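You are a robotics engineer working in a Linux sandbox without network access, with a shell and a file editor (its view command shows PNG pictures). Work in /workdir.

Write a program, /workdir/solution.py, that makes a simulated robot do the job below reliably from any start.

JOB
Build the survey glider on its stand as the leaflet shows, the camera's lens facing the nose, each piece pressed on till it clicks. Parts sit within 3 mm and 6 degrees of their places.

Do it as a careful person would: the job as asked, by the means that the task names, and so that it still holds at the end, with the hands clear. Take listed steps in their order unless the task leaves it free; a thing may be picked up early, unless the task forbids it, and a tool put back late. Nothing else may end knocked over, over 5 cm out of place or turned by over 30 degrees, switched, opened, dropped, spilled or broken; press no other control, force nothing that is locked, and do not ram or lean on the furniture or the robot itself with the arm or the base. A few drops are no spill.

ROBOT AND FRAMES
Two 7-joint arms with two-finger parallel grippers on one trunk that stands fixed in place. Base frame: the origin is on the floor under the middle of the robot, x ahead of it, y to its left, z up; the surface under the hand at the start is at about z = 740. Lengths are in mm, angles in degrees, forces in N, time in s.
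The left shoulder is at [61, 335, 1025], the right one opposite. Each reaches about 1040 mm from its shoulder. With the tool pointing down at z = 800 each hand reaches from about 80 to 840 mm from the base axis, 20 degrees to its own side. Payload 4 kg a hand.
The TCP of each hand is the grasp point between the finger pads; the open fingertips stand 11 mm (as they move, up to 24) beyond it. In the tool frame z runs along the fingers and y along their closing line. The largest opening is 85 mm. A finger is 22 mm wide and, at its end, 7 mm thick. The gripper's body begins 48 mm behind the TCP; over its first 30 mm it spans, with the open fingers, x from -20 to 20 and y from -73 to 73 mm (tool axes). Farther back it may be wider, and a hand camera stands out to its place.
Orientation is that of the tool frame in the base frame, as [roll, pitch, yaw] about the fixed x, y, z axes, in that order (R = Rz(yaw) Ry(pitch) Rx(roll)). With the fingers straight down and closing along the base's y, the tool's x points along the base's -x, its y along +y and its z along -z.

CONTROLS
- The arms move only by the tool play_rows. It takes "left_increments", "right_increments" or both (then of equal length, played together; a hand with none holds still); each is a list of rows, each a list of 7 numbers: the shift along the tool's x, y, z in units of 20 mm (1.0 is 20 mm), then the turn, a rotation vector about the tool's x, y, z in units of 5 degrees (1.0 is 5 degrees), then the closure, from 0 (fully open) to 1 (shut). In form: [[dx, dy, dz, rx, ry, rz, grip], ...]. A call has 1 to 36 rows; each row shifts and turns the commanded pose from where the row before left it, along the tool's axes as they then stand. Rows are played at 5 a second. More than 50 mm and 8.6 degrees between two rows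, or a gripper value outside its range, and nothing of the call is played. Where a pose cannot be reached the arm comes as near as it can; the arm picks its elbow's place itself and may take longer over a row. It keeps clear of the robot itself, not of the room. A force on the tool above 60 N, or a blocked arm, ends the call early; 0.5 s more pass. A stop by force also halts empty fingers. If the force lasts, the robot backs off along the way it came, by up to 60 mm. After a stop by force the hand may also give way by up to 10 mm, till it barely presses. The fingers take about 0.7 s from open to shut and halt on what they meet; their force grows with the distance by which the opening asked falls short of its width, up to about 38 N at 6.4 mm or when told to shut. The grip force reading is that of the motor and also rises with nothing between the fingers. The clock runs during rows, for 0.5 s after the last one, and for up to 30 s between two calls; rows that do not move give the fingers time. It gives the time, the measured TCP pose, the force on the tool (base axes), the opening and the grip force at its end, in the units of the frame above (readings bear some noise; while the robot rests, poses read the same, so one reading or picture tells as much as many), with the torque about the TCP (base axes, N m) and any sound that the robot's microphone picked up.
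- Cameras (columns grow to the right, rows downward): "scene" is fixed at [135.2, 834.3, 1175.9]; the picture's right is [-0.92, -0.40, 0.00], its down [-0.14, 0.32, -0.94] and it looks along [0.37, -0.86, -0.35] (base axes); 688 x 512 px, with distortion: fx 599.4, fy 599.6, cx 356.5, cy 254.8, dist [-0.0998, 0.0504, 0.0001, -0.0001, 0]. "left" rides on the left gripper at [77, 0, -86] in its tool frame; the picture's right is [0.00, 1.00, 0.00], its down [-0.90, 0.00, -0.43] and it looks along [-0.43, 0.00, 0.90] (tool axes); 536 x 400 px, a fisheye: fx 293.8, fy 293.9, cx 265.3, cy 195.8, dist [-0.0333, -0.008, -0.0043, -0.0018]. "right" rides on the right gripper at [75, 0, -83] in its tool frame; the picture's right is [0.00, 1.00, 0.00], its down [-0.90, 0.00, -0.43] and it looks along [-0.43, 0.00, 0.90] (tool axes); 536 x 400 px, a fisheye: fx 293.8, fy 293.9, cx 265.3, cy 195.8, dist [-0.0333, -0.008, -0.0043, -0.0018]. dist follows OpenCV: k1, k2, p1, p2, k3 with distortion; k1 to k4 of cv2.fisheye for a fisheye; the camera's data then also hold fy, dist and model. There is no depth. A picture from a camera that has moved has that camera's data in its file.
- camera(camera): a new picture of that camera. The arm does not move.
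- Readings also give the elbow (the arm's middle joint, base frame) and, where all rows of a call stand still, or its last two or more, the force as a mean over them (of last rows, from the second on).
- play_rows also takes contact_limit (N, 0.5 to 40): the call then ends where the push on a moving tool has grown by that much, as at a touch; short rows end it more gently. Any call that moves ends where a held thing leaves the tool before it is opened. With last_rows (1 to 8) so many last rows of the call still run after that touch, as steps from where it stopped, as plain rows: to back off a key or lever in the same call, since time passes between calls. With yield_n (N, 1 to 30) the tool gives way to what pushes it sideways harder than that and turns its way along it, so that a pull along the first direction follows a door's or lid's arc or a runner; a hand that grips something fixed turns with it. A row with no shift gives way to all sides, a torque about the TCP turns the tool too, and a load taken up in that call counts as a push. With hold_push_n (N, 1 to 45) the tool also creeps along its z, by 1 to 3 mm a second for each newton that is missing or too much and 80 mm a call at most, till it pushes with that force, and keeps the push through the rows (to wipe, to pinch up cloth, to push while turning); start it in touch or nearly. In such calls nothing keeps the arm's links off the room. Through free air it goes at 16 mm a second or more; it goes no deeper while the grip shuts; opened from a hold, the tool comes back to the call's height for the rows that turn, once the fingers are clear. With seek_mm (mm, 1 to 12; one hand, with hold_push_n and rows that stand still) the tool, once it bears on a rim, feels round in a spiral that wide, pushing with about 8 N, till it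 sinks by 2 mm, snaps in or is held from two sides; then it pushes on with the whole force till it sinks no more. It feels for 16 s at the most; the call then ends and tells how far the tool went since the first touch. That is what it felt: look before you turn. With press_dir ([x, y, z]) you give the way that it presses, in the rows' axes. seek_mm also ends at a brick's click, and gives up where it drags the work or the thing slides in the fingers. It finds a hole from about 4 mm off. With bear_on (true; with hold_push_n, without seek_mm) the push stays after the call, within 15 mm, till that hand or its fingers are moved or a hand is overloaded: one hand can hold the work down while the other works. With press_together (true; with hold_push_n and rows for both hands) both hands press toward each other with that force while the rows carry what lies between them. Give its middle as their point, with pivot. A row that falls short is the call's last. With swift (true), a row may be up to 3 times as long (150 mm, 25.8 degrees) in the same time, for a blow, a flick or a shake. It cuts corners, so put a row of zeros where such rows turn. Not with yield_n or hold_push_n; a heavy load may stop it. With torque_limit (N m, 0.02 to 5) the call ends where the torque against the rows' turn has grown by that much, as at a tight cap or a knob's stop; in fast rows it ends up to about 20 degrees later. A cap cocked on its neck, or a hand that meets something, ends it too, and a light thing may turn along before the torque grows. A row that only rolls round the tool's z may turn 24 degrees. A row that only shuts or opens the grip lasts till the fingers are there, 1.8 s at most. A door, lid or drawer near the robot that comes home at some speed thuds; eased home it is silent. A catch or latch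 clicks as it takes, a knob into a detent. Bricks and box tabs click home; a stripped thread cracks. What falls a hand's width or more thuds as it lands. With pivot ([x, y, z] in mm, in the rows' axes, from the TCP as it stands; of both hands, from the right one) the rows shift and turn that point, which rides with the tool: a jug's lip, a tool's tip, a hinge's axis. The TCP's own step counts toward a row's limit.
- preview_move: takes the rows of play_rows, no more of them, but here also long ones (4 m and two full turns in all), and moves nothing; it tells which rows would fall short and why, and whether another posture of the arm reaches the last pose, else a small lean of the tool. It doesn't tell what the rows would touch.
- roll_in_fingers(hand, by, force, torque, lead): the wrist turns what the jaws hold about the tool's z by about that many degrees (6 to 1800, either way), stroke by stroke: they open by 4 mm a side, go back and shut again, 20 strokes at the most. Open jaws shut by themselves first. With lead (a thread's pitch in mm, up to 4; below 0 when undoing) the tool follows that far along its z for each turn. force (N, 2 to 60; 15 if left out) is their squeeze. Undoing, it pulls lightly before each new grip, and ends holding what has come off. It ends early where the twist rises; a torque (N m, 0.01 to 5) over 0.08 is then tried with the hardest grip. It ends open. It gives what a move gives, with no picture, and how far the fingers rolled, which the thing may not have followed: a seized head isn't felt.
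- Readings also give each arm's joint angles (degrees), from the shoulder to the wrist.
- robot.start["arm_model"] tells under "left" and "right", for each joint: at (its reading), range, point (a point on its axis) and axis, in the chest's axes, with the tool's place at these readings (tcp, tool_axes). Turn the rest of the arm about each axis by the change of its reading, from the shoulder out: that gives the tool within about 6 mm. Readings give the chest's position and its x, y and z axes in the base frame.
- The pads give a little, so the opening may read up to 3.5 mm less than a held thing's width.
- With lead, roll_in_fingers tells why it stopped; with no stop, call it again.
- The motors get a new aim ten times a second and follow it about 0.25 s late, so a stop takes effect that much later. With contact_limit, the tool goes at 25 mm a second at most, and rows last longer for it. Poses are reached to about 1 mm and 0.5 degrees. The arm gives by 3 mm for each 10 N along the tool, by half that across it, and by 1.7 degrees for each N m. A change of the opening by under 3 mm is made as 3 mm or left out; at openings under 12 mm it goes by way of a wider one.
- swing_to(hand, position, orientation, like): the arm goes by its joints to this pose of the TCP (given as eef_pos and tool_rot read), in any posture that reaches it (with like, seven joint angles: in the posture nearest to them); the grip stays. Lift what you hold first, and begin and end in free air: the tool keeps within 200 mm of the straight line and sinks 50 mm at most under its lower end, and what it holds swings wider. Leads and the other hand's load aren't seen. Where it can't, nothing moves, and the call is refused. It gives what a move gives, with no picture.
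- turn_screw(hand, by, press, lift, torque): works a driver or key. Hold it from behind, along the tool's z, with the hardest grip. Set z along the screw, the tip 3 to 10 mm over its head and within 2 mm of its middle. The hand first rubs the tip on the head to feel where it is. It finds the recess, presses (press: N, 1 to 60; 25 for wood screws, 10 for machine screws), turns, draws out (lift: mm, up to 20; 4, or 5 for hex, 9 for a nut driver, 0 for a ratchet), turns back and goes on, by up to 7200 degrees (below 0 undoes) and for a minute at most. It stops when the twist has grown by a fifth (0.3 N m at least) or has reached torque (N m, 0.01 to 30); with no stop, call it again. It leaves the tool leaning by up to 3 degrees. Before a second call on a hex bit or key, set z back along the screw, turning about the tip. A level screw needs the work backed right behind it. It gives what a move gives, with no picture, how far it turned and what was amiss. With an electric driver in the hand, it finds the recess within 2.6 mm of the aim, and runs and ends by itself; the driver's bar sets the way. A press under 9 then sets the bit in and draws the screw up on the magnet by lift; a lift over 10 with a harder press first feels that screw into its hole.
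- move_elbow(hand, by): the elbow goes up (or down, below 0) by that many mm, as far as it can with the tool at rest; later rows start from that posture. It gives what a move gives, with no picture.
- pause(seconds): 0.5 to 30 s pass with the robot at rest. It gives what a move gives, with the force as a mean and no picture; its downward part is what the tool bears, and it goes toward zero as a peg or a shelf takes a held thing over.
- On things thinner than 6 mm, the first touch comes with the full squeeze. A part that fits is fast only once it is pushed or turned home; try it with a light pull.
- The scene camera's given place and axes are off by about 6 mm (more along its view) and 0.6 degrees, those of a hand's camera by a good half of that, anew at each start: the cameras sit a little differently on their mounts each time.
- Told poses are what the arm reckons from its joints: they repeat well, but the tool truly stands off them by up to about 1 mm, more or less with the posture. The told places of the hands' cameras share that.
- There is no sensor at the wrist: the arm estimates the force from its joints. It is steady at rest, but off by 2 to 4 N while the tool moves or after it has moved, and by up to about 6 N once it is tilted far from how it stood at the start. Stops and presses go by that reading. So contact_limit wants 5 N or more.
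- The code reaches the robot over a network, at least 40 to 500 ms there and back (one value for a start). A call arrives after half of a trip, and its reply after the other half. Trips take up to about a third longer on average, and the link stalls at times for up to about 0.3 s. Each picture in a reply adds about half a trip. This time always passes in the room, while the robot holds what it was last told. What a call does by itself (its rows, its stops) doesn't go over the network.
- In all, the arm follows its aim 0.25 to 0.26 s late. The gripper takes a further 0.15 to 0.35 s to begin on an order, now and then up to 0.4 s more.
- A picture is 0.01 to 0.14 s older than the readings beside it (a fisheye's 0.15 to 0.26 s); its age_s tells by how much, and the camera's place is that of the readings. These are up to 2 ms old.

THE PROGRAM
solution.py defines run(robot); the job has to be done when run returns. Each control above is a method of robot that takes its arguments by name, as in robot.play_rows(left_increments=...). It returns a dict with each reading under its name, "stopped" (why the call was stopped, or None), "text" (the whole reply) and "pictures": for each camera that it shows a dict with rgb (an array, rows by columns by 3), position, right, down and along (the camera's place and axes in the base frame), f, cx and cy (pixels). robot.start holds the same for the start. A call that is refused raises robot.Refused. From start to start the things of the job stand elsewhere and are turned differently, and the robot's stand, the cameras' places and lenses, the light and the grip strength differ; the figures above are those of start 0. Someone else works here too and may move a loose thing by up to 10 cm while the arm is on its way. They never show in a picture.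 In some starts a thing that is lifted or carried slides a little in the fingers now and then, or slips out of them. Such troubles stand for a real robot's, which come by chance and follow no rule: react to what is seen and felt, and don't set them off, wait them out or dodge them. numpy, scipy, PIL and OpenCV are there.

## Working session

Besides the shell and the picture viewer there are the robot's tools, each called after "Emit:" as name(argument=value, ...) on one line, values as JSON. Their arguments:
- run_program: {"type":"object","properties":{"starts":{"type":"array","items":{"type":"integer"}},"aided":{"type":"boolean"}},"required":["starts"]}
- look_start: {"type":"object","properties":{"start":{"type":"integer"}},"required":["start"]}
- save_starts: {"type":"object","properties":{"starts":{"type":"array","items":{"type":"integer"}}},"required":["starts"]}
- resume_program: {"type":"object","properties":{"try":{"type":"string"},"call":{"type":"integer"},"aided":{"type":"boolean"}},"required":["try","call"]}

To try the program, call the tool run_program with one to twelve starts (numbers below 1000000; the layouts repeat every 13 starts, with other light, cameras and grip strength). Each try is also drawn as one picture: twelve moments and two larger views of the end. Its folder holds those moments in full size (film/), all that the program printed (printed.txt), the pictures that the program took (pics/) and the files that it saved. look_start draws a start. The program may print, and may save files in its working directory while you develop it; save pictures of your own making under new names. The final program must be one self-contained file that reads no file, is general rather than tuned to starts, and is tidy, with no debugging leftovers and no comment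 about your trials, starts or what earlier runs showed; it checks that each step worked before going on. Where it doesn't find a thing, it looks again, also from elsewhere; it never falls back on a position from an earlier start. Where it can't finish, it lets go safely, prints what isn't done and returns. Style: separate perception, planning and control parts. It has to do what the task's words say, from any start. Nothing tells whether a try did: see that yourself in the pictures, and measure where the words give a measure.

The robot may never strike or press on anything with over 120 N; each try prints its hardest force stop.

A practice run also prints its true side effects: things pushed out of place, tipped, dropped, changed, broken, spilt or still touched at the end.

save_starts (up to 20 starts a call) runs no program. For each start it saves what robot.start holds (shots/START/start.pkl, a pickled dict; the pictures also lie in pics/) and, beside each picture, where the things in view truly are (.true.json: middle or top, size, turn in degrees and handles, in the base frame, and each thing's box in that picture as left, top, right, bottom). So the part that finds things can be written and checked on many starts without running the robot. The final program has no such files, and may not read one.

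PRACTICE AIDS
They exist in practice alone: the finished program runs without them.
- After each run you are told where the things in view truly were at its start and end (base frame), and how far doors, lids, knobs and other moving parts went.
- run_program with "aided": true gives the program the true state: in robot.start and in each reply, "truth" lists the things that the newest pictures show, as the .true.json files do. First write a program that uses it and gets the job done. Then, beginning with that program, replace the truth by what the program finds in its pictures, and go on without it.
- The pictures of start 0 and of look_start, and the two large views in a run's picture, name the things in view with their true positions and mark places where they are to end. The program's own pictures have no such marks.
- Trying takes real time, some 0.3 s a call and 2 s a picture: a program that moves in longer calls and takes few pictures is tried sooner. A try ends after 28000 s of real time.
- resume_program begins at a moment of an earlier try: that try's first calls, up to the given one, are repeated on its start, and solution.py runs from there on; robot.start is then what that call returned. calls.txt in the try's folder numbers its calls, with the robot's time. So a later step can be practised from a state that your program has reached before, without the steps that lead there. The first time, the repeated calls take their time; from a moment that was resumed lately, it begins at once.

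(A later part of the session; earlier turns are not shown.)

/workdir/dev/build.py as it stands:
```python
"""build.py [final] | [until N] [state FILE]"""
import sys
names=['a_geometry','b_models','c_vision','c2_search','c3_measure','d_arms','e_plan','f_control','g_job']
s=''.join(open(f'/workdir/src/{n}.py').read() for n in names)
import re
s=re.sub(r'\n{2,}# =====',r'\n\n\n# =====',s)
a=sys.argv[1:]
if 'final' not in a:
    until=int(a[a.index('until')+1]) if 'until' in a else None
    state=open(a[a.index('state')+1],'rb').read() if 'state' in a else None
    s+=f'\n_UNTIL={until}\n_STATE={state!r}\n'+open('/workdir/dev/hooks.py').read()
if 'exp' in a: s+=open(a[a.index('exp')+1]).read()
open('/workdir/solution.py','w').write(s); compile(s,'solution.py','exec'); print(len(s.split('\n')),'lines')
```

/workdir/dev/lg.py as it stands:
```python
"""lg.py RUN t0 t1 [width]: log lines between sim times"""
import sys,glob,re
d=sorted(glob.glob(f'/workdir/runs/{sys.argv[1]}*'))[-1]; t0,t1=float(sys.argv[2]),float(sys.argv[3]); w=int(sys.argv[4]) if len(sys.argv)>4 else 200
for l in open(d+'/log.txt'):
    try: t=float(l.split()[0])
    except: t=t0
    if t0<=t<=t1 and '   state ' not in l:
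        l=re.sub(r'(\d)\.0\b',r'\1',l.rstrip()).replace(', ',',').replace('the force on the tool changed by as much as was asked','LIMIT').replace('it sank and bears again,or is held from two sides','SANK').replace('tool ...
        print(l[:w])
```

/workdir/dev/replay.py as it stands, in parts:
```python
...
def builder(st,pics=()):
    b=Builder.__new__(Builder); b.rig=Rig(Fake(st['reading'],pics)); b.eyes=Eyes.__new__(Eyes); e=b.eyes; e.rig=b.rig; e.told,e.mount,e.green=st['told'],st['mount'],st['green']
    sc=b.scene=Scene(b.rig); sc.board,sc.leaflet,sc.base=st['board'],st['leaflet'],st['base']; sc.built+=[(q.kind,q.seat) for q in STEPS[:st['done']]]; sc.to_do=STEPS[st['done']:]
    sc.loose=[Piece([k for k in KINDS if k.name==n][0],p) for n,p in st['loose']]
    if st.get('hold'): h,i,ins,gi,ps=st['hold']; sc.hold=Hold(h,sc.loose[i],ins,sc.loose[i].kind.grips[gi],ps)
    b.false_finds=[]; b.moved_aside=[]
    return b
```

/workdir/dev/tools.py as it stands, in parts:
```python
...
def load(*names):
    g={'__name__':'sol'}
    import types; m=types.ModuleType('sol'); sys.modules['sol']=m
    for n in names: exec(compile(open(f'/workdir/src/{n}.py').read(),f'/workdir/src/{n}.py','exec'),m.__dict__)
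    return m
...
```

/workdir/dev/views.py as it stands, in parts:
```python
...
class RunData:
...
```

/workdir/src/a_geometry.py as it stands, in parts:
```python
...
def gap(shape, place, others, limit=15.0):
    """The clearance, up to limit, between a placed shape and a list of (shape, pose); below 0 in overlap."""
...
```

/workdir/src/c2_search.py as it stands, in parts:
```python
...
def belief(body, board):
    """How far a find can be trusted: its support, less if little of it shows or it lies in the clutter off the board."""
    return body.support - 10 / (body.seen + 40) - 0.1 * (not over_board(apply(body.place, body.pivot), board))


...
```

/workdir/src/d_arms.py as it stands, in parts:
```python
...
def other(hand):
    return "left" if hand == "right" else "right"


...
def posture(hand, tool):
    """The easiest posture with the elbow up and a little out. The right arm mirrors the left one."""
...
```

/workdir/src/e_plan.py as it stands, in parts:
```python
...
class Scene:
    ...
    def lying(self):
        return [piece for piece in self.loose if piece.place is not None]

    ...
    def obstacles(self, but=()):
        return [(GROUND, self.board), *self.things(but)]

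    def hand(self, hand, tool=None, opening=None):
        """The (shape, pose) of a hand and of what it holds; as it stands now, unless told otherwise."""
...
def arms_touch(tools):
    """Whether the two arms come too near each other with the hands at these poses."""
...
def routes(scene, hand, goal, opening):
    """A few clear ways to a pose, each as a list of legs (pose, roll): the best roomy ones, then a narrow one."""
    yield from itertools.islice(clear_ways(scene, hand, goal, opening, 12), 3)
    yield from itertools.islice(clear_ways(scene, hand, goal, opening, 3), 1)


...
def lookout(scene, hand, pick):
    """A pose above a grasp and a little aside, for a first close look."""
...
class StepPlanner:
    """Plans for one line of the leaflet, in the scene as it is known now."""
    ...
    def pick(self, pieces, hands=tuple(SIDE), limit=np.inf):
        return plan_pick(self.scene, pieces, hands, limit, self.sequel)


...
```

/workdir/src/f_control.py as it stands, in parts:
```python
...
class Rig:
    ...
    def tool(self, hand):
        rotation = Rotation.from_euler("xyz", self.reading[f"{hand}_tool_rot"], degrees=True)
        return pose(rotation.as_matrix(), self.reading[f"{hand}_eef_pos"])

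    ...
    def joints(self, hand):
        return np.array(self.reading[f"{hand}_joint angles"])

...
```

```bash
cd /workdir; sed -i 's/"""How far a find can be trusted: its support, less if little of it shows or it lies in the clutter off the board."""/"""How far a find can be trusted: its support, less if little of it shows or if it lies off the board."""/' src/c2_search.py; (timeout 560 python3 dev/surv3.py 023_start7 023_start4 021_start19 021_start23 021_start27 > /tmp/a.txt 2>&1 &) ; timeout 560 python3 dev/surv3.py 021_start38 021_start39 021_start41 022_start9 020_start37 > /tmp/b.txt 2>&1; sleep 20; cat /tmp/a.txt /tmp/b.txt
```

```text
023_start7 112s ['wing clamp'] sta 0.82 gre 0.84 red 0.87 tai! 0.57 gre! 0.47 tai! 0.53 tai! 0.59 tai 0.69 bea 0.72 fin 0.94 cam 0.68 can 0.76 lon 0.75 lon 0.67 lon 0.73 lon 0.77 sho 0.86 sho 0.76
023_start4 49s [] sta 0.67 gre 0.86 tai 0.78 red 0.85 bea 0.58 bea 0.60 fin 0.86 win 0.74 cam 0.82 can 0.72 lon 0.81 lon 0.80 lon 0.69 lon 0.72 sho 0.81 sho 0.86
021_start19 23s [] sta 0.87 red 0.90 tai 0.89 gre 0.88 bea 0.75 fin 0.84 win 0.82 cam 0.86 can 0.82 lon 0.73 lon 0.74 lon 0.72 sho 0.91 sho 0.76
021_start38 26s [] sta 0.71 red 0.90 tai 0.89 gre 0.87 bea 0.75 fin 0.89 win 0.83 cam 0.80 can 0.70 lon 0.75 lon 0.70 lon 0.76 lon 0.82 sho 0.65 sho 0.82
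021_start39 39s [] sta 0.69 red 0.92 tai 0.90 gre 0.85 bea 0.76 fin 0.87 win 0.75 cam 0.85 can 0.86 lon 0.90 lon 0.85 lon 0.78 lon 0.88 sho 0.78 sho 0.85
021_start41 47s [] sta 0.66 tai 0.92 red 0.93 gre 0.84 fin 0.77 bea 0.80 win 0.85 cam 0.84 can 0.87 lon 0.84 lon 0.86 lon 0.81 lon 0.91 sho 0.86 sho 0.68
022_start9 57s [] sta 0.69 red 0.86 tai 0.87 gre 0.86 bea 0.73 fin 0.89 win 0.85 cam 0.82 can 0.82 lon 0.72 lon 0.64 lon 0.73 lon 0.66 sho! 0.40 sho 0.87 sho 0.75
020_start37 25s [] sta 0.60 gre 0.87 red 0.90 tai 0.89 bea 0.75 fin 0.84 win 0.86 cam 0.86 can 0.76 lon 0.65 lon 0.71 lon 0.77 lon 0.78 sho 0.89 sho 0.69
```

```bash
cd /workdir; python3 dev/build.py
```

```text
2657 lines
```

Emit:
run_program(starts=[42,43,44,45,46,47])

```text
start 42: the program ran to its end; ended at 947 s after 575 calls; force stops 0; side effects: none; picture: runs/024_start42/film.png
truly, at the start (base frame, mm): glider stand middle [458.0, -10.0, 783.0], turned -90.0 degrees; fuselage beam middle [440.0, 82.0, 759.0], turned -90.0 degrees; long jumbo pin middle [316.0, -91.0, 756.0], turned 24.0 degrees; long jumbo pin middle [393.0, -379.0, 756.0], turned 62.0 degrees; long jumbo pin middle [445.0, -184.0, 756.0], turned 75.0 degrees; long jumbo pin middle [378.0, -316.0, 756.0], turned -68.0 degrees; short jumbo pin middle [369.0, -169.0, 756.0], turned -37.0 degrees; short jumbo pin middle [490.0, -200.0, 756.0], turned -29.0 degrees; green-tipped wing middle [543.0, 246.0, 762.0], turned -88.0 degrees; red-tipped wing middle [548.0, -210.0, 762.0], turned -92.0 degrees; wing clamp middle [372.0, 347.0, 759.0], turned -160.0 degrees; tailplane middle [453.0, -299.0, 759.0], turned 105.0 degrees; tail fin middle [446.0, 315.0, 756.0], turned -113.0 degrees; canopy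 middle [370.0, 226.0, 760.0], turned 16.0 degrees; camera pod middle [476.0, 181.0, 764.0], turned 137.0 degrees; glider board middle [450.0, -10.0, 750.0], turned -90.0 degrees
truly, at the end (base frame, mm): glider stand middle [458.0, -10.0, 783.0], turned -90.0 degrees; fuselage beam middle [448.0, -10.0, 809.0], turned -90.0 degrees; long jumbo pin middle [538.0, -10.0, 829.0], turned 79.0 degrees; long jumbo pin middle [438.0, -10.0, 828.0], turned -101.0 degrees; long jumbo pin middle [518.0, -10.0, 829.0], turned -168.0 degrees; long jumbo pin middle [418.0, -10.0, 828.0], turned 170.0 degrees; green-tipped wing middle [430.0, 81.0, 832.0], turned -90.0 degrees; red-tipped wing middle [427.0, -101.0, 832.0], turned -91.0 degrees; wing clamp middle [428.0, -10.0, 848.0], turned 89.0 degrees; tailplane middle [531.0, -10.0, 828.0], turned -90.0 degrees; tail fin middle [534.0, -10.0, 873.0], turned -92.0 degrees; canopy middle [378.0, -10.0, 833.0], turned -91.0 degrees; camera pod middle [474.0, -10.0, 834.0], turned -90.0 degrees; teal t-shirt middle [643.0, -510.0, 772.0], its own corners (two of the hem, then the upper outer ends) [[564.0, -515.0, 741.0], [636.0, -506.0, 741.0], [693.0, -609.0, 741.0], [588.0, -434.0, 741.0]], the middle of its top edge [727.0, -533.0, 745.0], 21% lying open; duster middle [631.0, 514.0, 758.0], its own corners [[725.0, 566.0, 745.0], [722.0, 479.0, 750.0], [539.0, 508.0, 741.0], [592.0, 600.0, 741.0]], 25% lying open
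beam on the stand: done
long pin in hole 3: done
long pin in hole 4: done
long pin in hole 8: done
long pin in hole 9: done
short pin in hole 1: done
short pin in hole 6: done
green-tipped wing: done
red-tipped wing: done
wing clamp: done
tailplane: done
fin: done
canopy: done
camera pod: done
The glider is built.

start 43: the program ran to its end; ended at 1015 s after 609 calls; force stops 0; side effects: none; picture: runs/024_start43/film.png
truly, at the start (base frame, mm): glider stand middle [508.0, 40.0, 783.0], turned -90.0 degrees; fuselage beam middle [490.0, 132.0, 759.0], turned -90.0 degrees; long jumbo pin middle [342.0, -170.0, 753.0], turned -144.0 degrees; long jumbo pin middle [451.0, -210.0, 756.0], turned -42.0 degrees; long jumbo pin middle [428.0, -299.0, 756.0], turned -28.0 degrees; long jumbo pin middle [415.0, -208.0, 756.0], turned -8.0 degrees; short jumbo pin middle [358.0, -240.0, 756.0], turned -16.0 degrees; short jumbo pin middle [447.0, -135.0, 756.0], turned 2.0 degrees; green-tipped wing middle [593.0, 296.0, 762.0], turned -88.0 degrees; red-tipped wing middle [598.0, -160.0, 762.0], turned -92.0 degrees; wing clamp middle [424.0, 311.0, 759.0], turned -89.0 degrees; tailplane middle [507.0, -295.0, 759.0], turned 86.0 degrees; tail fin middle [467.0, 273.0, 756.0], turned 174.0 degrees; canopy middle [494.0, 393.0, 760.0], turned 113.0 degrees; camera pod middle [416.0, 367.0, 764.0], turned 51.0 degrees; glider board middle [500.0, 40.0, 750.0], turned -90.0 degrees
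truly, at the end (base frame, mm): glider stand middle [508.0, 41.0, 783.0], turned -90.0 degrees; fuselage beam middle [498.0, 41.0, 809.0], turned -90.0 degrees; long jumbo pin middle [568.0, 41.0, 829.0], turned 79.0 degrees; long jumbo pin middle [488.0, 41.0, 828.0], turned -101.0 degrees; long jumbo pin middle [468.0, 40.0, 828.0], turned 169.0 degrees; long jumbo pin middle [588.0, 41.0, 829.0], turned -102.0 degrees; green-tipped wing middle [478.0, 131.0, 832.0], turned -89.0 degrees; red-tipped wing middle [480.0, -50.0, 832.0], turned -90.0 degrees; wing clamp middle [478.0, 41.0, 848.0], turned -90.0 degrees; tailplane middle [581.0, 41.0, 828.0], turned -90.0 degrees; tail fin middle [584.0, 41.0, 873.0], turned -88.0 degrees; canopy middle [428.0, 40.0, 833.0], turned 89.0 degrees; camera pod middle [524.0, 41.0, 834.0], turned -90.0 degrees; teal t-shirt middle [693.0, -460.0, 772.0], its own corners (two of the hem, then the upper outer ends) [[614.0, -465.0, 741.0], [686.0, -456.0, 741.0], [743.0, -559.0, 741.0], [638.0, -384.0, 741.0]], the middle of its top edge [777.0, -483.0, 745.0], 21% lying open; duster middle [681.0, 564.0, 758.0], its own corners [[774.0, 616.0, 745.0], [772.0, 529.0, 750.0], [589.0, 558.0, 741.0], [642.0, 650.0, 741.0]], 25% lying open
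beam on the stand: done
long pin in hole 3: done
long pin in hole 4: done
long pin in hole 8: done
long pin in hole 9: done
short pin in hole 1: done
short pin in hole 6: done
green-tipped wing: done
red-tipped wing: done
wing clamp: done
tailplane: done
fin: done
canopy: done
camera pod: done
The glider is built.

start 44: the program ran to its end; ended at 1263 s after 621 calls; force stops 0; side effects: none; picture: runs/024_start44/film.png
truly, at the start (base frame, mm): glider stand middle [458.0, -60.0, 783.0], turned -90.0 degrees; fuselage beam middle [437.0, 64.0, 759.0], turned -90.0 degrees; long jumbo pin middle [266.0, -235.0, 747.0], turned -4.0 degrees; long jumbo pin middle [352.0, -436.0, 756.0], turned 62.0 degrees; long jumbo pin middle [460.0, -229.0, 756.0], turned -30.0 degrees; long jumbo pin middle [338.0, -360.0, 779.0], turned -90.0 degrees; short jumbo pin middle [384.0, -222.0, 756.0], turned -18.0 degrees; short jumbo pin middle [335.0, -395.0, 756.0], turned -70.0 degrees; green-tipped wing middle [539.0, 194.0, 762.0], turned 80.0 degrees; red-tipped wing middle [548.0, -260.0, 762.0], turned -92.0 degrees; wing clamp middle [449.0, 109.0, 759.0], turned 83.0 degrees; tailplane middle [427.0, -341.0, 759.0], turned -128.0 degrees; tail fin middle [435.0, 323.0, 752.0], turned 100.0 degrees; canopy middle [428.0, 257.0, 760.0], turned 8.0 degrees; camera pod middle [461.0, 171.0, 764.0], turned 90.0 degrees; glider leaflet middle [728.0, -65.0, 873.0], turned -93.0 degrees
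truly, at the end (base frame, mm): glider stand middle [458.0, -60.0, 783.0], turned -90.0 degrees; fuselage beam middle [448.0, -60.0, 809.0], turned -90.0 degrees; long jumbo pin middle [538.0, -60.0, 829.0], turned 12.0 degrees; long jumbo pin middle [518.0, -60.0, 829.0], turned -169.0 degrees; long jumbo pin middle [438.0, -60.0, 828.0], turned -78.0 degrees; long jumbo pin middle [418.0, -60.0, 829.0], turned 92.0 degrees; green-tipped wing middle [429.0, 31.0, 832.0], turned -90.0 degrees; red-tipped wing middle [427.0, -151.0, 832.0], turned -91.0 degrees; wing clamp middle [428.0, -60.0, 848.0], turned 91.0 degrees; tailplane middle [531.0, -60.0, 828.0], turned -90.0 degrees; tail fin middle [534.0, -60.0, 873.0], turned -90.0 degrees; canopy middle [378.0, -60.0, 833.0], turned -90.0 degrees; camera pod middle [474.0, -60.0, 834.0], turned -89.0 degrees; duster middle [631.0, 464.0, 758.0], its own corners [[725.0, 516.0, 745.0], [722.0, 429.0, 750.0], [539.0, 458.0, 741.0], [592.0, 550.0, 741.0]], 25% lying open; teal t-shirt middle [643.0, -560.0, 772.0], its own corners (two of the hem, then the upper outer ends) [[564.0, -565.0, 741.0], [636.0, -556.0, 741.0], [693.0, -659.0, 741.0], [588.0, -484.0, 741.0]], the middle of its top edge [727.0, -583.0, 745.0], 21% lying open; glider board middle [450.0, -60.0, 750.0], turned -90.0 degrees
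beam on the stand: done
long pin in hole 3: done
long pin in hole 4: done
long pin in hole 8: the long pin is no longer where it was seen
long pin in hole 8: done
long pin in hole 9: done
short pin in hole 1: done
short pin in hole 6: done
green-tipped wing: done
red-tipped wing: done
wing clamp: done
tailplane: done
fin: done
canopy: done
camera pod: done
The glider is built.

start 45: the program ran to its end; ended at 1275 s after 649 calls; force stops 0; side effects: none; picture: runs/024_start45/film.png
truly, at the start (base frame, mm): glider stand middle [394.0, 86.0, 783.0], turned -95.0 degrees; fuselage beam middle [388.0, 215.0, 759.0], turned 91.0 degrees; long jumbo pin middle [262.0, 167.0, 756.0], turned -77.0 degrees; long jumbo pin middle [272.0, -313.0, 747.0], turned -82.0 degrees; long jumbo pin middle [345.0, -179.0, 756.0], turned -20.0 degrees; long jumbo pin middle [430.0, -241.0, 756.0], turned 136.0 degrees; short jumbo pin middle [339.0, -274.0, 757.0], turned 19.0 degrees; short jumbo pin middle [342.0, -126.0, 757.0], turned -36.0 degrees; green-tipped wing middle [485.0, 353.0, 762.0], turned -89.0 degrees; red-tipped wing middle [484.0, -103.0, 762.0], turned -93.0 degrees; wing clamp middle [282.0, 386.0, 759.0], turned -137.0 degrees; tailplane middle [406.0, -106.0, 759.0], turned -88.0 degrees; tail fin middle [357.0, 476.0, 755.0], turned 85.0 degrees; canopy middle [365.0, 385.0, 760.0], turned -59.0 degrees; camera pod middle [321.0, 300.0, 764.0], turned -118.0 degrees; glider board middle [388.0, 99.0, 750.0], turned -91.0 degrees
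truly, at the end (base frame, mm): glider stand middle [394.0, 86.0, 783.0], turned -95.0 degrees; fuselage beam middle [405.0, 85.0, 809.0], turned 85.0 degrees; long jumbo pin middle [414.0, 85.0, 828.0], turned -106.0 degrees; long jumbo pin middle [315.0, 94.0, 829.0], turned 164.0 degrees; long jumbo pin middle [434.0, 83.0, 829.0], turned -83.0 degrees; green-tipped wing middle [414.0, -6.0, 832.0], turned 84.0 degrees; red-tipped wing middle [434.0, 174.0, 832.0], turned 83.0 degrees; wing clamp middle [424.0, 84.0, 848.0], turned 84.0 degrees; tailplane middle [322.0, 93.0, 828.0], turned 84.0 degrees; tail fin middle [319.0, 93.0, 873.0], turned 84.0 degrees; canopy middle [474.0, 79.0, 833.0], turned 83.0 degrees; camera pod middle [378.0, 88.0, 834.0], turned 86.0 degrees; teal t-shirt middle [593.0, -411.0, 772.0], its own corners (two of the hem, then the upper outer ends) [[514.0, -415.0, 741.0], [586.0, -407.0, 741.0], [642.0, -509.0, 741.0], [538.0, -334.0, 741.0]], the middle of its top edge [677.0, -433.0, 745.0], 21% lying open; duster middle [581.0, 614.0, 758.0], its own corners [[675.0, 666.0, 745.0], [672.0, 579.0, 750.0], [490.0, 607.0, 741.0], [543.0, 700.0, 741.0]], 25% lying open; glider board middle [389.0, 99.0, 750.0], turned -91.0 degrees; glider leaflet middle [685.0, 56.0, 873.0], turned -84.0 degrees
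beam on the stand: done
long pin in hole 3: done
long pin in hole 4: done
long pin in hole 8: done
long pin in hole 9: there is no clear way for the left hand
long pin in hole 9: there is no clear way for the left hand
long pin in hole 9: there is no clear way for the left hand
long pin in hole 9: there is no clear way for the left hand
long pin in hole 9: there is no clear way for the left hand
long pin in hole 9: done
short pin in hole 1: done
short pin in hole 6: done
green-tipped wing: done
red-tipped wing: done
wing clamp: done
tailplane: done
fin: done
canopy: done
camera pod: done
The glider is built.

start 46: the program ran to its end; ended at 937 s after 584 calls; force stops 0; side effects: none; picture: runs/024_start46/film.png
truly, at the start (base frame, mm): glider stand middle [374.0, -30.0, 783.0], turned 89.0 degrees; fuselage beam middle [429.0, 55.0, 759.0], turned 83.0 degrees; long jumbo pin middle [279.0, -120.0, 756.0], turned 91.0 degrees; long jumbo pin middle [364.0, -266.0, 756.0], turned 169.0 degrees; long jumbo pin middle [360.0, -378.0, 756.0], turned -131.0 degrees; long jumbo pin middle [260.0, -257.0, 756.0], turned -177.0 degrees; short jumbo pin middle [328.0, -333.0, 756.0], turned 84.0 degrees; short jumbo pin middle [451.0, -384.0, 756.0], turned 172.0 degrees; green-tipped wing middle [493.0, 196.0, 762.0], turned -88.0 degrees; red-tipped wing middle [456.0, -227.0, 762.0], turned -115.0 degrees; wing clamp middle [289.0, 280.0, 759.0], turned -92.0 degrees; tailplane middle [294.0, -432.0, 759.0], turned -6.0 degrees; tail fin middle [404.0, 218.0, 756.0], turned -69.0 degrees; canopy middle [310.0, 120.0, 764.0], turned -78.0 degrees; camera pod middle [373.0, 167.0, 764.0], turned 30.0 degrees; teal t-shirt middle [593.0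, -561.0, 772.0], its own corners (two of the hem, then the upper outer ends) [[514.0, -565.0, 741.0], [586.0, -557.0, 741.0], [642.0, -659.0, 741.0], [538.0, -484.0, 741.0]], the middle of its top edge [677.0, -583.0, 745.0], 21% lying open
truly, at the end (base frame, mm): glider stand middle [374.0, -30.0, 783.0], turned 89.0 degrees; fuselage beam middle [364.0, -30.0, 809.0], turned -91.0 degrees; long jumbo pin middle [354.0, -30.0, 829.0], turned 81.0 degrees; long jumbo pin middle [334.0, -30.0, 829.0], turned -78.0 degrees; long jumbo pin middle [434.0, -31.0, 828.0], turned 169.0 degrees; long jumbo pin middle [454.0, -31.0, 828.0], turned 101.0 degrees; green-tipped wing middle [346.0, 61.0, 832.0], turned -90.0 degrees; red-tipped wing middle [344.0, -120.0, 832.0], turned -91.0 degrees; wing clamp middle [344.0, -30.0, 848.0], turned -91.0 degrees; tailplane middle [447.0, -31.0, 828.0], turned -91.0 degrees; tail fin middle [450.0, -31.0, 873.0], turned -90.0 degrees; canopy middle [294.0, -29.0, 833.0], turned -91.0 degrees; camera pod middle [390.0, -30.0, 834.0], turned -91.0 degrees; duster middle [581.0, 464.0, 758.0], its own corners [[675.0, 516.0, 745.0], [672.0, 429.0, 750.0], [490.0, 457.0, 741.0], [543.0, 550.0, 741.0]], 25% lying open; teal t-shirt middle [593.0, -561.0, 772.0], its own corners (two of the hem, then the upper outer ends) [[514.0, -565.0, 741.0], [586.0, -557.0, 741.0], [642.0, -659.0, 741.0], [538.0, -484.0, 741.0]], the middle of its top edge [677.0, -583.0, 745.0], 21% lying open; glider leaflet middle [668.0, -117.0, 873.0], turned -89.0 degrees
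beam on the stand: done
long pin in hole 3: done
long pin in hole 4: done
long pin in hole 8: done
long pin in hole 9: done
short pin in hole 1: done
short pin in hole 6: done
green-tipped wing: done
red-tipped wing: done
wing clamp: done
tailplane: done
fin: done
canopy: done
camera pod: done
The glider is built.

start 47: the program ran to its end; ended at 954 s after 543 calls; force stops 0; side effects: none; picture: runs/024_start47/film.png
truly, at the start (base frame, mm): glider stand middle [467.0, -21.0, 783.0], turned -108.0 degrees; fuselage beam middle [490.0, 82.0, 759.0], turned -90.0 degrees; long jumbo pin middle [388.0, -140.0, 779.0], turned -90.0 degrees; long jumbo pin middle [435.0, -322.0, 756.0], turned 149.0 degrees; long jumbo pin middle [456.0, -169.0, 756.0], turned -163.0 degrees; long jumbo pin middle [503.0, -340.0, 756.0], turned -123.0 degrees; short jumbo pin middle [461.0, -364.0, 756.0], turned -105.0 degrees; short jumbo pin middle [360.0, -320.0, 756.0], turned -177.0 degrees; green-tipped wing middle [593.0, 246.0, 762.0], turned -88.0 degrees; red-tipped wing middle [598.0, -211.0, 762.0], turned -92.0 degrees; wing clamp middle [475.0, 247.0, 759.0], turned -116.0 degrees; tailplane middle [520.0, -215.0, 759.0], turned -87.0 degrees; tail fin middle [386.0, 195.0, 756.0], turned 47.0 degrees; canopy middle [406.0, 336.0, 760.0], turned -157.0 degrees; camera pod middle [444.0, 189.0, 764.0], turned -27.0 degrees; teal t-shirt middle [693.0, -511.0, 772.0], its own corners (two of the hem, then the upper outer ends) [[614.0, -515.0, 741.0], [686.0, -507.0, 741.0], [742.0, -609.0, 741.0], [638.0, -434.0, 741.0]], the middle of its top edge [777.0, -533.0, 745.0], 21% lying open
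truly, at the end (base frame, mm): glider stand middle [468.0, -21.0, 783.0], turned -108.0 degrees; fuselage beam middle [477.0, -24.0, 809.0], turned 72.0 degrees; long jumbo pin middle [506.0, -33.0, 829.0], turned -180.0 degrees; long jumbo pin middle [392.0, 4.0, 829.0], turned -97.0 degrees; long jumbo pin middle [487.0, -27.0, 828.0], turned -95.0 degrees; long jumbo pin middle [411.0, -2.0, 829.0], turned 155.0 degrees; green-tipped wing middle [467.0, -116.0, 832.0], turned 72.0 degrees; red-tipped wing middle [525.0, 56.0, 832.0], turned 71.0 degrees; wing clamp middle [496.0, -30.0, 848.0], turned -108.0 degrees; tailplane middle [399.0, 2.0, 828.0], turned 71.0 degrees; tail fin middle [396.0, 3.0, 873.0], turned 72.0 degrees; canopy middle [544.0, -46.0, 833.0], turned 72.0 degrees; camera pod middle [452.0, -16.0, 834.0], turned 72.0 degrees; teal t-shirt middle [693.0, -511.0, 772.0], its own corners (two of the hem, then the upper outer ends) [[614.0, -515.0, 741.0], [686.0, -507.0, 741.0], [742.0, -609.0, 741.0], [638.0, -434.0, 741.0]], the middle of its top edge [777.0, -533.0, 745.0], 21% lying open; duster middle [681.0, 514.0, 758.0], its own corners [[775.0, 566.0, 745.0], [772.0, 479.0, 750.0], [590.0, 507.0, 741.0], [643.0, 600.0, 741.0]], 25% lying open
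beam on the stand: done
long pin in hole 3: done
long pin in hole 4: done
long pin in hole 8: done
long pin in hole 9: done
short pin in hole 1: done
short pin in hole 6: done
green-tipped wing: done
red-tipped wing: done
wing clamp: done
tailplane: done
fin: done
canopy: done
camera pod: done
The glider is built.
```

```bash
cd /workdir; ls runs/024_start45 | grep -v "^ov_\|^state_"; python3 dev/lg.py 024_start45 0 2000 220 | awk '/== long pin in hole 9/{f=1} /== short pin in hole 1/{f=0} f' | head -70; grep -h "seated" runs/024_*/log.txt | awk '{$1="";print}' | cut -c1-80 | sed -n '1,200p' | awk 'NR%1==0' | head -0
```

```text
calls.pkl
calls.txt
film
film.png
log.txt
mishap_1.pkl
mishap_2.pkl
mishap_3.pkl
mishap_4.pkl
mishap_5.pkl
pics
printed.txt
sights.pkl
solution.py
 400.7 == long pin in hole 9 cpu 70 mem 325
 400.7 take left long pin [300.2,-308.9,750.4] (0,-4.5,5)X lean-10 c5.1 open21
 415.6 EXC take Mishap('there is no clear way for the left hand')
 415.6 take left long pin [300.2,-308.9,750.4] (0,-4.5,5)X lean10 c5.3 open21
 415.6 EXC take Mishap('there is no clear way for the left hand')
 415.6 take left long pin [300.2,-308.9,750.4] (0,-4.5,5)X lean0 c7.7 open28
 423.5 track#53 long pin 0.95/0.95 d[1.6,0.8,-3.2] a4 | short pin 0.90/0.90 d[4.3,0.8,-4.8] a4
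 429.6 EXC take Mishap('there is no clear way for the left hand')
 429.6 take left long pin [301.4,-308.1,748] (0,-4,29.8)Z lean0 c9.4 open76
 429.6 EXC take Mishap('there is no clear way for the left hand')
 429.6 take left long pin [301.4,-308.1,748] (0,-4.5,5)X lean20 c9.9 open21
 429.6 EXC take Mishap('there is no clear way for the left hand')
 429.6 take right long pin [301.4,-308.1,748] (0,-4.5,54.6)X lean-20 c10.5 open21
 435.8 track#54 long pin 0.90/0.90 d[-0.5,-0.8,0.4] a1 | short pin 0.89/0.89 d[-0.6,0.9,-3] a2
 438.5 track#56 long pin 0.89/0.89 d[0.9,-0.2,1.2] a1 | short pin 0.85/0.85 d[-0,0,-0.3] a5
 443.7 closed right 12 for 11.8
 445.3 held#57 r [0.86] n1 [0.3,-0.2,-0.6] [0.2,-2.3,0.2]
 445.3 put_down
 461 take right long pin [383,-216.4,756.6] (0,-4.5,5)X lean0 c2.8 open28
 464.2 track#58 long pin 0.94/0.94 d[0.7,1,2.8] a2 | tailplane 0.86/0.86 d[-0.9,-0.7,0.2] a3 | short pin 0.92/0.92 d[-1.4,-0.2,-2.1] a1
 467.5 track#60 long pin 0.86/0.81 d[0.3,-0,0.6] a0 | tailplane 0.85/0.86 d[-0.4,1.7,-0.7] a3 | short pin 0.85/0.81 d[-0.3,-0.1,-0] a0
 472.9 closed right 11.6 for 11.8
 474.8 held#61 r [0.5] n11 [0.8,0.4,0.1] [-0.2,-1.3,0.6]
 474.8 hand_over [404.4,-156.3,822.4] (0,0,24)Y lean0 c0.6
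 480.8 elbow {'hand': 'right','by': 44.44161522809236} [-40.5,54.3,-32.6,122.6,-51.7,39.9,-24.2]
 486.9 held#63 lr [0.8,0.74] n11 [0.6,-0.1,-1.2] [-0,0.4,-0.3] flip-7
 493.8 closed left 11.6 for 11.8
 497.4 held#65 lr [0.83,0.69] n11 [1.5,-0.2,0] [-0.5,-1.6,-0.2]
 497.4 seat left [314.1,93.6,799]
 508.4 watch right [345,42.9,891.4] eye [84,-144,67] setbacks 5
 508.4 held#67 lr [0.79,0.43] n11 [1,-0.2,-1.8] [-0.1,-1.5,0.4] G0.72 d[1.5,0.2,0.4] @[-81.2,-0.3,39.2] tilt1.6 yaw179.6
 511.7 held#69 lr [0.76,0.48] n11 [-0.2,-0.1,0.3] [0.3,-0.2,0.3] G0.72 d[0.4,0.1,-0.3] @[-80.5,0.9,29.1] tilt0.3 yaw179.8
 518.9 PRESS 35 3 moved [ 0.8 -0.5 -25.8] F [0.4,0.1,1.2] w 11.6 ['the left went: [0.7,-0.3,-19.1]','heard: snap'] SANK
 523.9 seated#71 0.83 0.71 [0.6,0.4,-1.6] [-0.4,0.8,-0.1]
```

```bash
cd /workdir; for s in 42 43 44 45 46 47; do echo "--- $s"; python3 dev/lg.py 024_start$s 0 2000 150 | awk '/== green/{f=1} /== wing clamp/{f=0} f' | grep "==\|PRESS\|seated"; done; python3 dev/lg.py 024_start44 0 2000 200 | awk '/== long pin in hole 8/{f=1} /== long pin in hole 9/{f=0} f' | head -30
```

```text
--- 42
 496.2 == green-tipped wing cpu 50 mem 351
 560.1 PRESS 35 3 moved [ -0.2 0.1 -44. ] F [0.5,-0.4,2.7] w 38.5 ['the left went: [-0.7,0.5,-1.2]','heard: snap'] SANK
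 564.2 seated#113 0.75 0.81 [-0.4,0.6,0.5] [-0.3,-0.7,-0.4]
 564.2 == red-tipped wing cpu 55 mem 382
 612.9 PRESS 35 3 moved [ -0.3 1.2 -34.7] F [-0.7,-7.7,11.5] w 38.5 ['the right went: [-0.2,0.2,-0.5]']
 619.7 PRESS None None moved [-0.5 0.4 -3.5] F [-0.5,-4.6,3.4] w 38.5 ['heard: snap'] LIMIT
 623.3 seated#125 0.71 0.73 [0.1,-0.4,0.4] [0.2,-0.3,-1.1]
--- 43
 545.5 == green-tipped wing cpu 50 mem 395
 621.2 PRESS 35 3 moved [ 1.2 -1. -44.9] F [-1.1,-1.7,0.3] w 38.4 ['the left went: [0.7,-0.3,-1]','heard: snap'] SANK
 625.6 seated#126 0.73 0.75 [0.4,0.3,-0.2] [0.1,0.3,0.2]
 625.6 == red-tipped wing cpu 58 mem 426
 676.4 PRESS 35 3 moved [ -0.6 2.1 -31.8] F [-0.8,-1.1,9.1] w 38.4 ['the right went: [-0.7,0.6,-2]']
 683.9 PRESS None None moved [ 0.1 0.2 -3.5] F [-1.4,0.5,1] w 38.7 ['heard: snap'] LIMIT
 687.2 seated#138 0.68 0.66 [-0.6,-0.8,1] [0.1,-0.7,-0.1]
--- 44
 692.7 == green-tipped wing cpu 148 mem 1384
 799 PRESS 35 3 moved [ -0.6 -0.3 -44.4] F [-0.1,1.7,-1] w 38.4 ['the left went: [-0.8,0.1,-1.1]','heard: snap'] SANK
 804.1 seated#121 0.72 0.77 [-0.3,0.7,0.2] [-0.3,0.5,0.1]
 804.1 == red-tipped wing cpu 155 mem 1384
 866 PRESS 35 3 moved [ 0.2 1.7 -33.5] F [-3.9,-1.3,6.5] w 38.4 ['the right went: [0.1,0.8,-0.2]']
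 874.3 PRESS None None moved [-0.2 0.2 -3.8] F [-1.8,1.7,3] w 38.4 ['heard: snap'] LIMIT
 878.3 seated#135 0.79 0.69 [-0.2,-0.3,0.2] [0,-0,-1.3]
--- 45
 691 == green-tipped wing cpu 99 mem 383
 824.4 PRESS 35 3 moved [ -0.4 -0.3 -43.9] F [-0.2,-0.9,6.1] w 38.4 ['the left went: [-0.2,0.2,0]']
 832.3 PRESS None None moved [ 0. -0.3 -3.2] F [1.6,-2.3,0.3] w 38.4 ['heard: snap'] LIMIT
 836.2 seated#123 0.85 0.7 [0,0.3,-0.1] [0.3,0.8,-0.5]
 836.2 == red-tipped wing cpu 108 mem 404
 887.3 PRESS 35 3 moved [ -0.6 -1.3 -36.9] F [1.5,-0.9,0.1] w 38.4 ['the left went: [-0.9,-0.6,-4.1]','heard: snap'] SANK
 892.3 seated#133 0.83 0.72 [0.4,-0.3,0.1] [0.1,0.3,-1.2]
--- 46
 520.2 == green-tipped wing cpu 124 mem 1334
 606.6 PRESS 35 3 moved [ 0.9 -1. -44.8] F [0.6,-1.7,-0.6] w 38.4 ['the left went: [0.4,-0.6,-1]','heard: snap'] SANK
 610.5 seated#118 0.82 0.79 [0.2,0.6,0.2] [-0,-0.1,0.1]
 610.5 == red-tipped wing cpu 134 mem 1334
 654 PRESS 35 3 moved [ -0.1 0.8 -35.5] F [1.6,0.7,2.7] w 38.4 ['the right went: [0.3,0.5,-1.3]','heard: snap'] SANK
 658 seated#128 0.81 0.72 [-0.2,0.5,-0.8] [0.1,0,-0.2]
--- 47
 501 == green-tipped wing cpu 55 mem 351
 554.9 PRESS 35 3 moved [ 1.3 -1.9 -45.5] F [0.1,-1.8,-0.4] w 38.3 ['the left went: [0.7,-1.3,-1.2]','heard: snap'] SANK
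 559.2 seated#106 0.8 0.79 [-0.2,0,-1] [0,1.4,-0.1]
 559.2 == red-tipped wing cpu 58 mem 374
 625.2 PRESS 35 3 moved [ 0.9 -0.1 -34.4] F [-6.6,-6.3,10.4] w 38.3 ['the right went: [0.7,0.2,-0.1]']
 632.6 PRESS None None moved [ 0. 0.8 -3.9] F [-2.5,-3.5,4.2] w 38.3 ['heard: snap'] LIMIT
 636.6 seated#118 0.81 0.7 [0.3,-0.6,-1.2] [-0.7,-1.9,-0.7]
 269.8 == long pin in hole 8 cpu 109 mem 1384
 269.8 take left short pin [315,-403.7,755.3] (8,-4,19.8)Z lean20 c6.6 open56 ASIDE
 292.5 track#35 short pin 0.88/0.88 d[3.3,-0.8,-1] a9 | tailplane 0.95/0.95 d[1.1,1.3,-0.5] a1 | long pin 0.96/0.96 d[0.9,0.3,-0] a1 | long pin 0.94/0.94 d[1.2,0.3,-1] a1
 295.7 track#37 short pin 0.85/0.81 d[0,0.1,-2] a1 | tailplane 0.93/0.92 d[0.3,0.1,-1] a1 | long pin 0.94/0.95 d[0.2,-0.3,0.1] a2 | long pin 0.93/0.95 d[0.1,-0.2,0.1] a2
 301.4 closed left 39.6 for 39.6
 303.4 held#38 l [0.89] n1 [-1.5,-0.1,2.2] [0.1,0.8,-0.5]
 303.4 put_down
 316 take right tailplane [425.7,-340.1,748.4] (0,0,9.5)Y lean0 c0.1 open35 ASIDE
 332.1 swing left True
 335.4 track#39 tailplane 0.85/0.85 d[-1.1,0.7,1.1] a1 | red-tipped wing 0.92/0.92 d[-0.2,0.4,0] a1 | long pin 0.91/0.91 d[-0.9,-1.4,-1.7] a1 | long pin 0.90/0.90 d[-1,-2,-2.2] a1
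 338.6 track#41 tailplane 0.83/0.84 d[-0.4,0.5,0.5] a1 | red-tipped wing 0.92/0.93 d[-0.4,0.4,0.5] a1 | long pin 0.83/0.77 d[-0.9,-2.9,-3.7] a3 | long pin 0.82/0.79 d[-0.7,-2.7,-3.5] a1
 344.8 closed right 18.4 for 18.6
 346.8 held#42 r [0.91] n1 [0.9,-0.1,-0.3] [-0.2,-0.7,-0]
 346.8 put_down
 352.1 move right [417.8,-343.8,781.3] off [1.4 0.2] dj 13 [-23,37,-28,121,34,30,119] stopped in row 6 (right hand): LIMIT
 355.8 take right long pin [375.1,-453.3,757.4] (-8,-4,29.8)Z lean-44 c10.4 open76 ASIDE
 366.7 track#43 long pin 0.74/0.74 d[-3.4,-3.5,-2.8] a172 | tailplane 0.84/0.84 d[-0.3,-2.4,-0.5] a2 | long pin 0.76/0.76 d[-2.6,-3,-0.5] a1
 370.6 not found long pin
 370.6 track#45 long pin 0.50/0.51 d[-2.4,-3.1,-3.7] a179
 370.6 EXC take Mishap('the long pin is no longer where it was seen')
 378.3 swing right True
 378.3 search ['long pin']
 384.3 found long pin [261,-265.5,746.7] [0. 1. 0.02]
 384.3 take right long pin [374.6,-454.2,756.1] (0,-4.5,5)X lean0 c2.8 open28
 391.1 track#46 long pin 0.92/0.92 d[-1.1,0.1,-1.6] a2 | tailplane 0.89/0.89 d[0.5,2.9,-2.7] a2
 394.8 track#48 long pin 0.92/0.92 d[0.1,-0,-0.1] a1 | tailplane 0.88/0.87 d[-0.1,0.2,-0.4] a1
 400.6 closed right 11.6 for 11.8
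 402.6 held#49 r [0.7] n1 [-0.7,0.5,0.5] [-0.3,0.2,0.5]
 402.6 hand_over [460.5,-319.1,827.3] (0,0,24)Y lean0 c0.4
 413.5 held#51 lr [0.67,0.83] n11 [0.7,-0.9,-0.2] [0.2,-0.6,-0.6] flip-29
```

```bash
cd /workdir; python3 - <<'EOF'
import glob,re
for name in ('green-tipped wing','red-tipped wing','tailplane','fin'):
    out=[]
    for f in sorted(glob.glob('runs/0[12][0-9]_*/log.txt')):
        cur=None; last=None
        for l in open(f):
            if '==' in l:
                if last is not None: out.append(last)
                last=None; cur=l
            if cur and '== '+name in cur and 'seated#' in l: last=float(re.findall(r'(-?[\d.]+)\]\s*$',l)[0])
    print(name,sorted(out))
EOF
cd dev; cat > route2.py <<'EOF'
from views import *
import sol
R=RunData(sys.argv[1]); st=pickle.load(open(R.d+f'/mishap_{sys.argv[2]}.pkl','rb')); b=builder(st); sc=b.scene; step=sc.to_do[0]
P=StepPlanner(sc,step); pick=P.pick([p for p in sc.lying() if p.kind is step.kind]); h=pick.hand
goal=lookout(sc,h,pick); print(h,pick.cost,goal.round(1),posture(h,goal),b.rig.tool(h)[:3,3],b.rig.joints(h))
obst=sc.obstacles()+sc.hand(other(h))
for T in (b.rig.tool(h),goal): print([round(gap(s,p,obst),1) for s,p in sc.hand(h,T,85)], arms_touch({h:T,other(h):b.rig.tool(other(h))}))
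print(b.rig.tool(other(h))[:3,3])
for legs in routes(sc,h,goal,85): print([(l[:3,3].round(),round(r)) for l,r in legs])
EOF
python3 route2.py 024_start45 1
```

```text
green-tipped wing [-0.8, -0.7, -0.6, -0.6, -0.6, -0.5, -0.4, -0.4, -0.4, -0.3, -0.3, -0.3, -0.3, -0.2, -0.2, -0.2, -0.2, -0.2, -0.1, -0.0, 0.0, -0.0, 0.1, 0.1, 0.1, 0.1, 0.1, 0.2, 0.2, 0.7, 1.3]
red-tipped wing [-1.9, -1.3, -1.2, -1.2, -1.1, -0.9, -0.8, -0.7, -0.7, -0.7, -0.6, -0.6, -0.5, -0.4, -0.3, -0.3, -0.2, -0.2, -0.2, -0.2, -0.1, -0.1, 0.0, -0.0, 0.1, 0.3, 0.4, 0.4, 0.6, 0.6]
tailplane [-1.4, -1.0, -0.7, -0.5, -0.5, -0.5, -0.5, -0.4, -0.3, -0.2, -0.1, -0.1, -0.1, -0.1, 0.0, 0.1, 0.1, 0.2, 0.3, 0.4, 0.6, 0.6, 0.6, 0.8, 0.9, 1.2, 1.4]
fin [-2.5, -1.5, -1.4, -1.4, -1.3, -0.9, -0.9, -0.9, -0.9, -0.7, -0.2, 0.2, 0.3, 0.4, 0.5, 0.6, 0.6, 0.7, 0.8, 0.8, 0.9, 1.0, 1.1, 2.2, 2.8, 3.0, 3.2]
left 5.218427559532844 [[-1.000e+00 -1.000e-01  2.000e-01  2.648e+02]
 [-1.000e-01  1.000e+00  0.000e+00 -2.784e+02]
 [-3.000e-01 -0.000e+00 -1.000e+00  8.484e+02]
 [ 0.000e+00  0.000e+00  0.000e+00  1.000e+00]] Posture(joints=array([ 66.80036208,  57.69617204, -29.40193965,  56.8467895 ,
        40.8797076 ,  74.26325702,  75.20289632]), elbow=array([ 201.11170843,    8.089186  , 1249.8792317 ]), wrist=array([ 187.86804029, -288.93664534, 1147.97363436]), strain=0.0) [ 480.9  370.6 1058.6] [-28.8  19.  -32.5  84.4  10.1  79.8  86. ]
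[15.0] False
[15.0] True
[ 479.7 -370.3 1060.1]
```

```bash
cd /workdir; python3 - <<'EOF'
import glob,re
for f in sorted(glob.glob('runs/0[12][0-9]_*/log.txt')):
    cur=None; L=[]
    for l in list(open(f))+['== end']:
        if '==' in l:
            if cur and 'wing' in cur and 'clamp' not in cur and (len([x for x in L if 'seated#' in x])>1 or any('-1.9]' in x and 'seated#' in x for x in L)): print(f,cur.strip()); print(''.join(x[:190]+('' if x[:190].endswith('\n') else '\n') for x in L[-9:]))
            cur=l; L=[]
        elif 'seated#' in l or 'PRESS' in l or ' G0.' in l: L.append(l)
EOF
```

```text
runs/014_start3/log.txt 644.1 == red-tipped wing cpu 75
1029.5    PRESS None None moved [-0.2  1.  -3.8] F [-0.4, -0.5, 1.9] w 38.0 [] the force on the tool changed by as much as was asked
1032.9   seated#184 0.86 0.73 [-0.5, -1.4, 10.4] [7.7, -0.4, 0.2]
1051.7   seated#186 0.85 0.71 [-0.5, -1.0, 10.3] [7.7, -0.4, 0.2]
1062.5    PRESS None None moved [-0.4  1.4 -5.6] F [-1.1, 0.4, 2.4] w 38.0 [] the force on the tool changed by as much as was asked
1066.0   seated#188 0.85 0.73 [-0.2, -1.0, 10.1] [7.8, -0.3, 0.5]
1075.4    PRESS None None moved [-0.1  0.7 -3.6] F [0.1, -1.9, 2.2] w 38.0 [] the force on the tool changed by as much as was asked
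1078.9   seated#190 0.84 0.73 [-0.3, -1.0, 10.2] [8.2, -0.4, 0.3]
1088.4    PRESS None None moved [ 0.  -0.1 -4.5] F [-1.2, 0.3, 2.6] w 38.0 [] the force on the tool changed by as much as was asked
1091.9   seated#192 0.85 0.73 [-0.2, -1.0, 10.2] [8.4, -0.4, 0.2]

runs/017_start1/log.txt 893.9 == green-tipped wing cpu 306
1567.0    PRESS 35.0 3 moved [ -0.1   3.8 -44.4] F [-1.1, 0.7, 3.4] w 38.5 ['the right tool went since the first touch: [-0.9, 3.3, -11.4]'] it sank and bears again, or is held from two side
1568.0   held#271 rl [0.68, 1.0] n11 [-0.6, 0.0, -0.9] [-0.6, -1.2, -1.3]  G0.59 d[0.3, 0.3, 0.4] @[29.8, -2.4, 20.8] tilt2.2 yaw1.3
1573.1    PRESS None None moved [ 1.   0.6 -1.7] F [-0.5, -1.2, 3.2] w 38.5 [] the force on the tool changed by as much as was asked
1573.1   held#273 rl [0.68, 1.0] n11 [0.4, -0.3, -1.8] [-1.1, -1.3, -0.4]  G0.60 d[-0.3, -0.0, -0.0] @[28.3, -3.2, 21.2] tilt3.7 yaw1.7
1578.3   seated#275 0.59 0.65 [-0.1, -1.6, -5.9] [-1.9, 1.5, 0.3]
1589.0    PRESS None None moved [-0.4  0.5  0. ] F [-2.9, -1.0, 4.8] w 38.5 [] the force on the tool changed by as much as was asked
1593.0   seated#277 0.57 0.66 [0.6, -1.4, -6.3] [-2.1, -0.1, 0.9]
1603.4    PRESS None None moved [-0.2  0.2  0. ] F [-1.0, 1.6, 1.7] w 38.5 [] the force on the tool changed by as much as was asked
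1607.0   seated#279 0.57 0.68 [0.9, -1.0, -7.2] [-1.6, 1.2, 1.3]

runs/019_start8/log.txt 472.1 == green-tipped wing cpu 59
 502.1   held#110 lr [0.66, 0.63] n11 [0.1, 0.2, -0.2] [3.2, -0.1, -0.3]  G0.69 d[-1.1, 0.7, 0.9] @[31.5, 1.2, 77.3] tilt3.8 yaw0.5
 504.7   held#112 lr [0.65, 0.65] n11 [-0.2, 0.2, 0.3] [0.3, 0.1, 0.1]  G0.76 d[0.3, 0.1, -0.1] @[29.0, 1.6, 68.9] tilt0.2 yaw0.2
 528.5    PRESS 35.0 3 moved [  0.4  -2.5 -43.8] F [-0.5, -0.5, 5.9] w 38.4 ['the left tool went since the first touch: [0.6, -1.0, -0.3]'] 
 529.4   held#114 lr [0.68, 0.74] n11 [0.1, -0.3, 0.1] [-2.1, -0.2, 0.2]  G0.76 d[0.1, -0.1, -0.5] @[30.0, -0.1, 20.2] tilt2.0 yaw1.9
 534.5    PRESS None None moved [ 0.4  0.2 -4.4] F [-0.1, -1.1, 0.4] w 38.4 ['heard: snap'] the force on the tool changed by as much as was asked
 537.8   seated#116 0.79 0.72 [-0.1, 0.8, 1.1] [6.9, -1.6, 0.3]
 547.6    PRESS None None moved [ 0.5 -0.6 -5.1] F [0.9, -0.3, 1.0] w 38.4 ['heard: snap'] the force on the tool changed by as much as was asked
 550.7   seated#118 0.8 0.76 [-0.1, 0.2, -1.0] [0.1, 1.5, 0.1]

runs/019_start9/log.txt 756.0 == red-tipped wing cpu 59
 807.6   held#134 rl [0.75, 0.59] n11 [0.6, -0.1, -0.8] [-0.0, 0.3, -0.0]  G0.65 d[-1.2, 0.6, 0.2] @[29.3, 0.8, 68.6] tilt1.3 yaw0.0
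 811.4   held#136 rl [0.77, 0.58] n11 [-0.2, 0.1, 0.2] [0.1, -0.0, 0.0]  G0.64 d[-0.1, 0.1, -0.6] @[30.4, 0.6, 58.9] tilt0.3 yaw-0.1
 834.6    PRESS 35.0 3 moved [ -0.5   0.8 -34. ] F [-0.5, -3.5, 6.4] w 38.5 ['the right tool went since the first touch: [-0.8, 0.5, -0.2]'] 
 835.7   held#138 rl [0.63, 0.69] n11 [0.9, 0.1, -1.4] [-0.2, 0.3, 0.4]  G0.62 d[0.0, 0.5, 0.4] @[30.3, -0.9, 21.7] tilt0.2 yaw-1.9
 841.2    PRESS None None moved [ 0.2  0.3 -1.8] F [-0.3, -2.1, 1.7] w 38.5 ['heard: snap'] the force on the tool changed by as much as was asked
 845.0   seated#140 0.77 0.67 [-0.0, -0.2, 0.1] [0.2, 0.0, -1.9]
```

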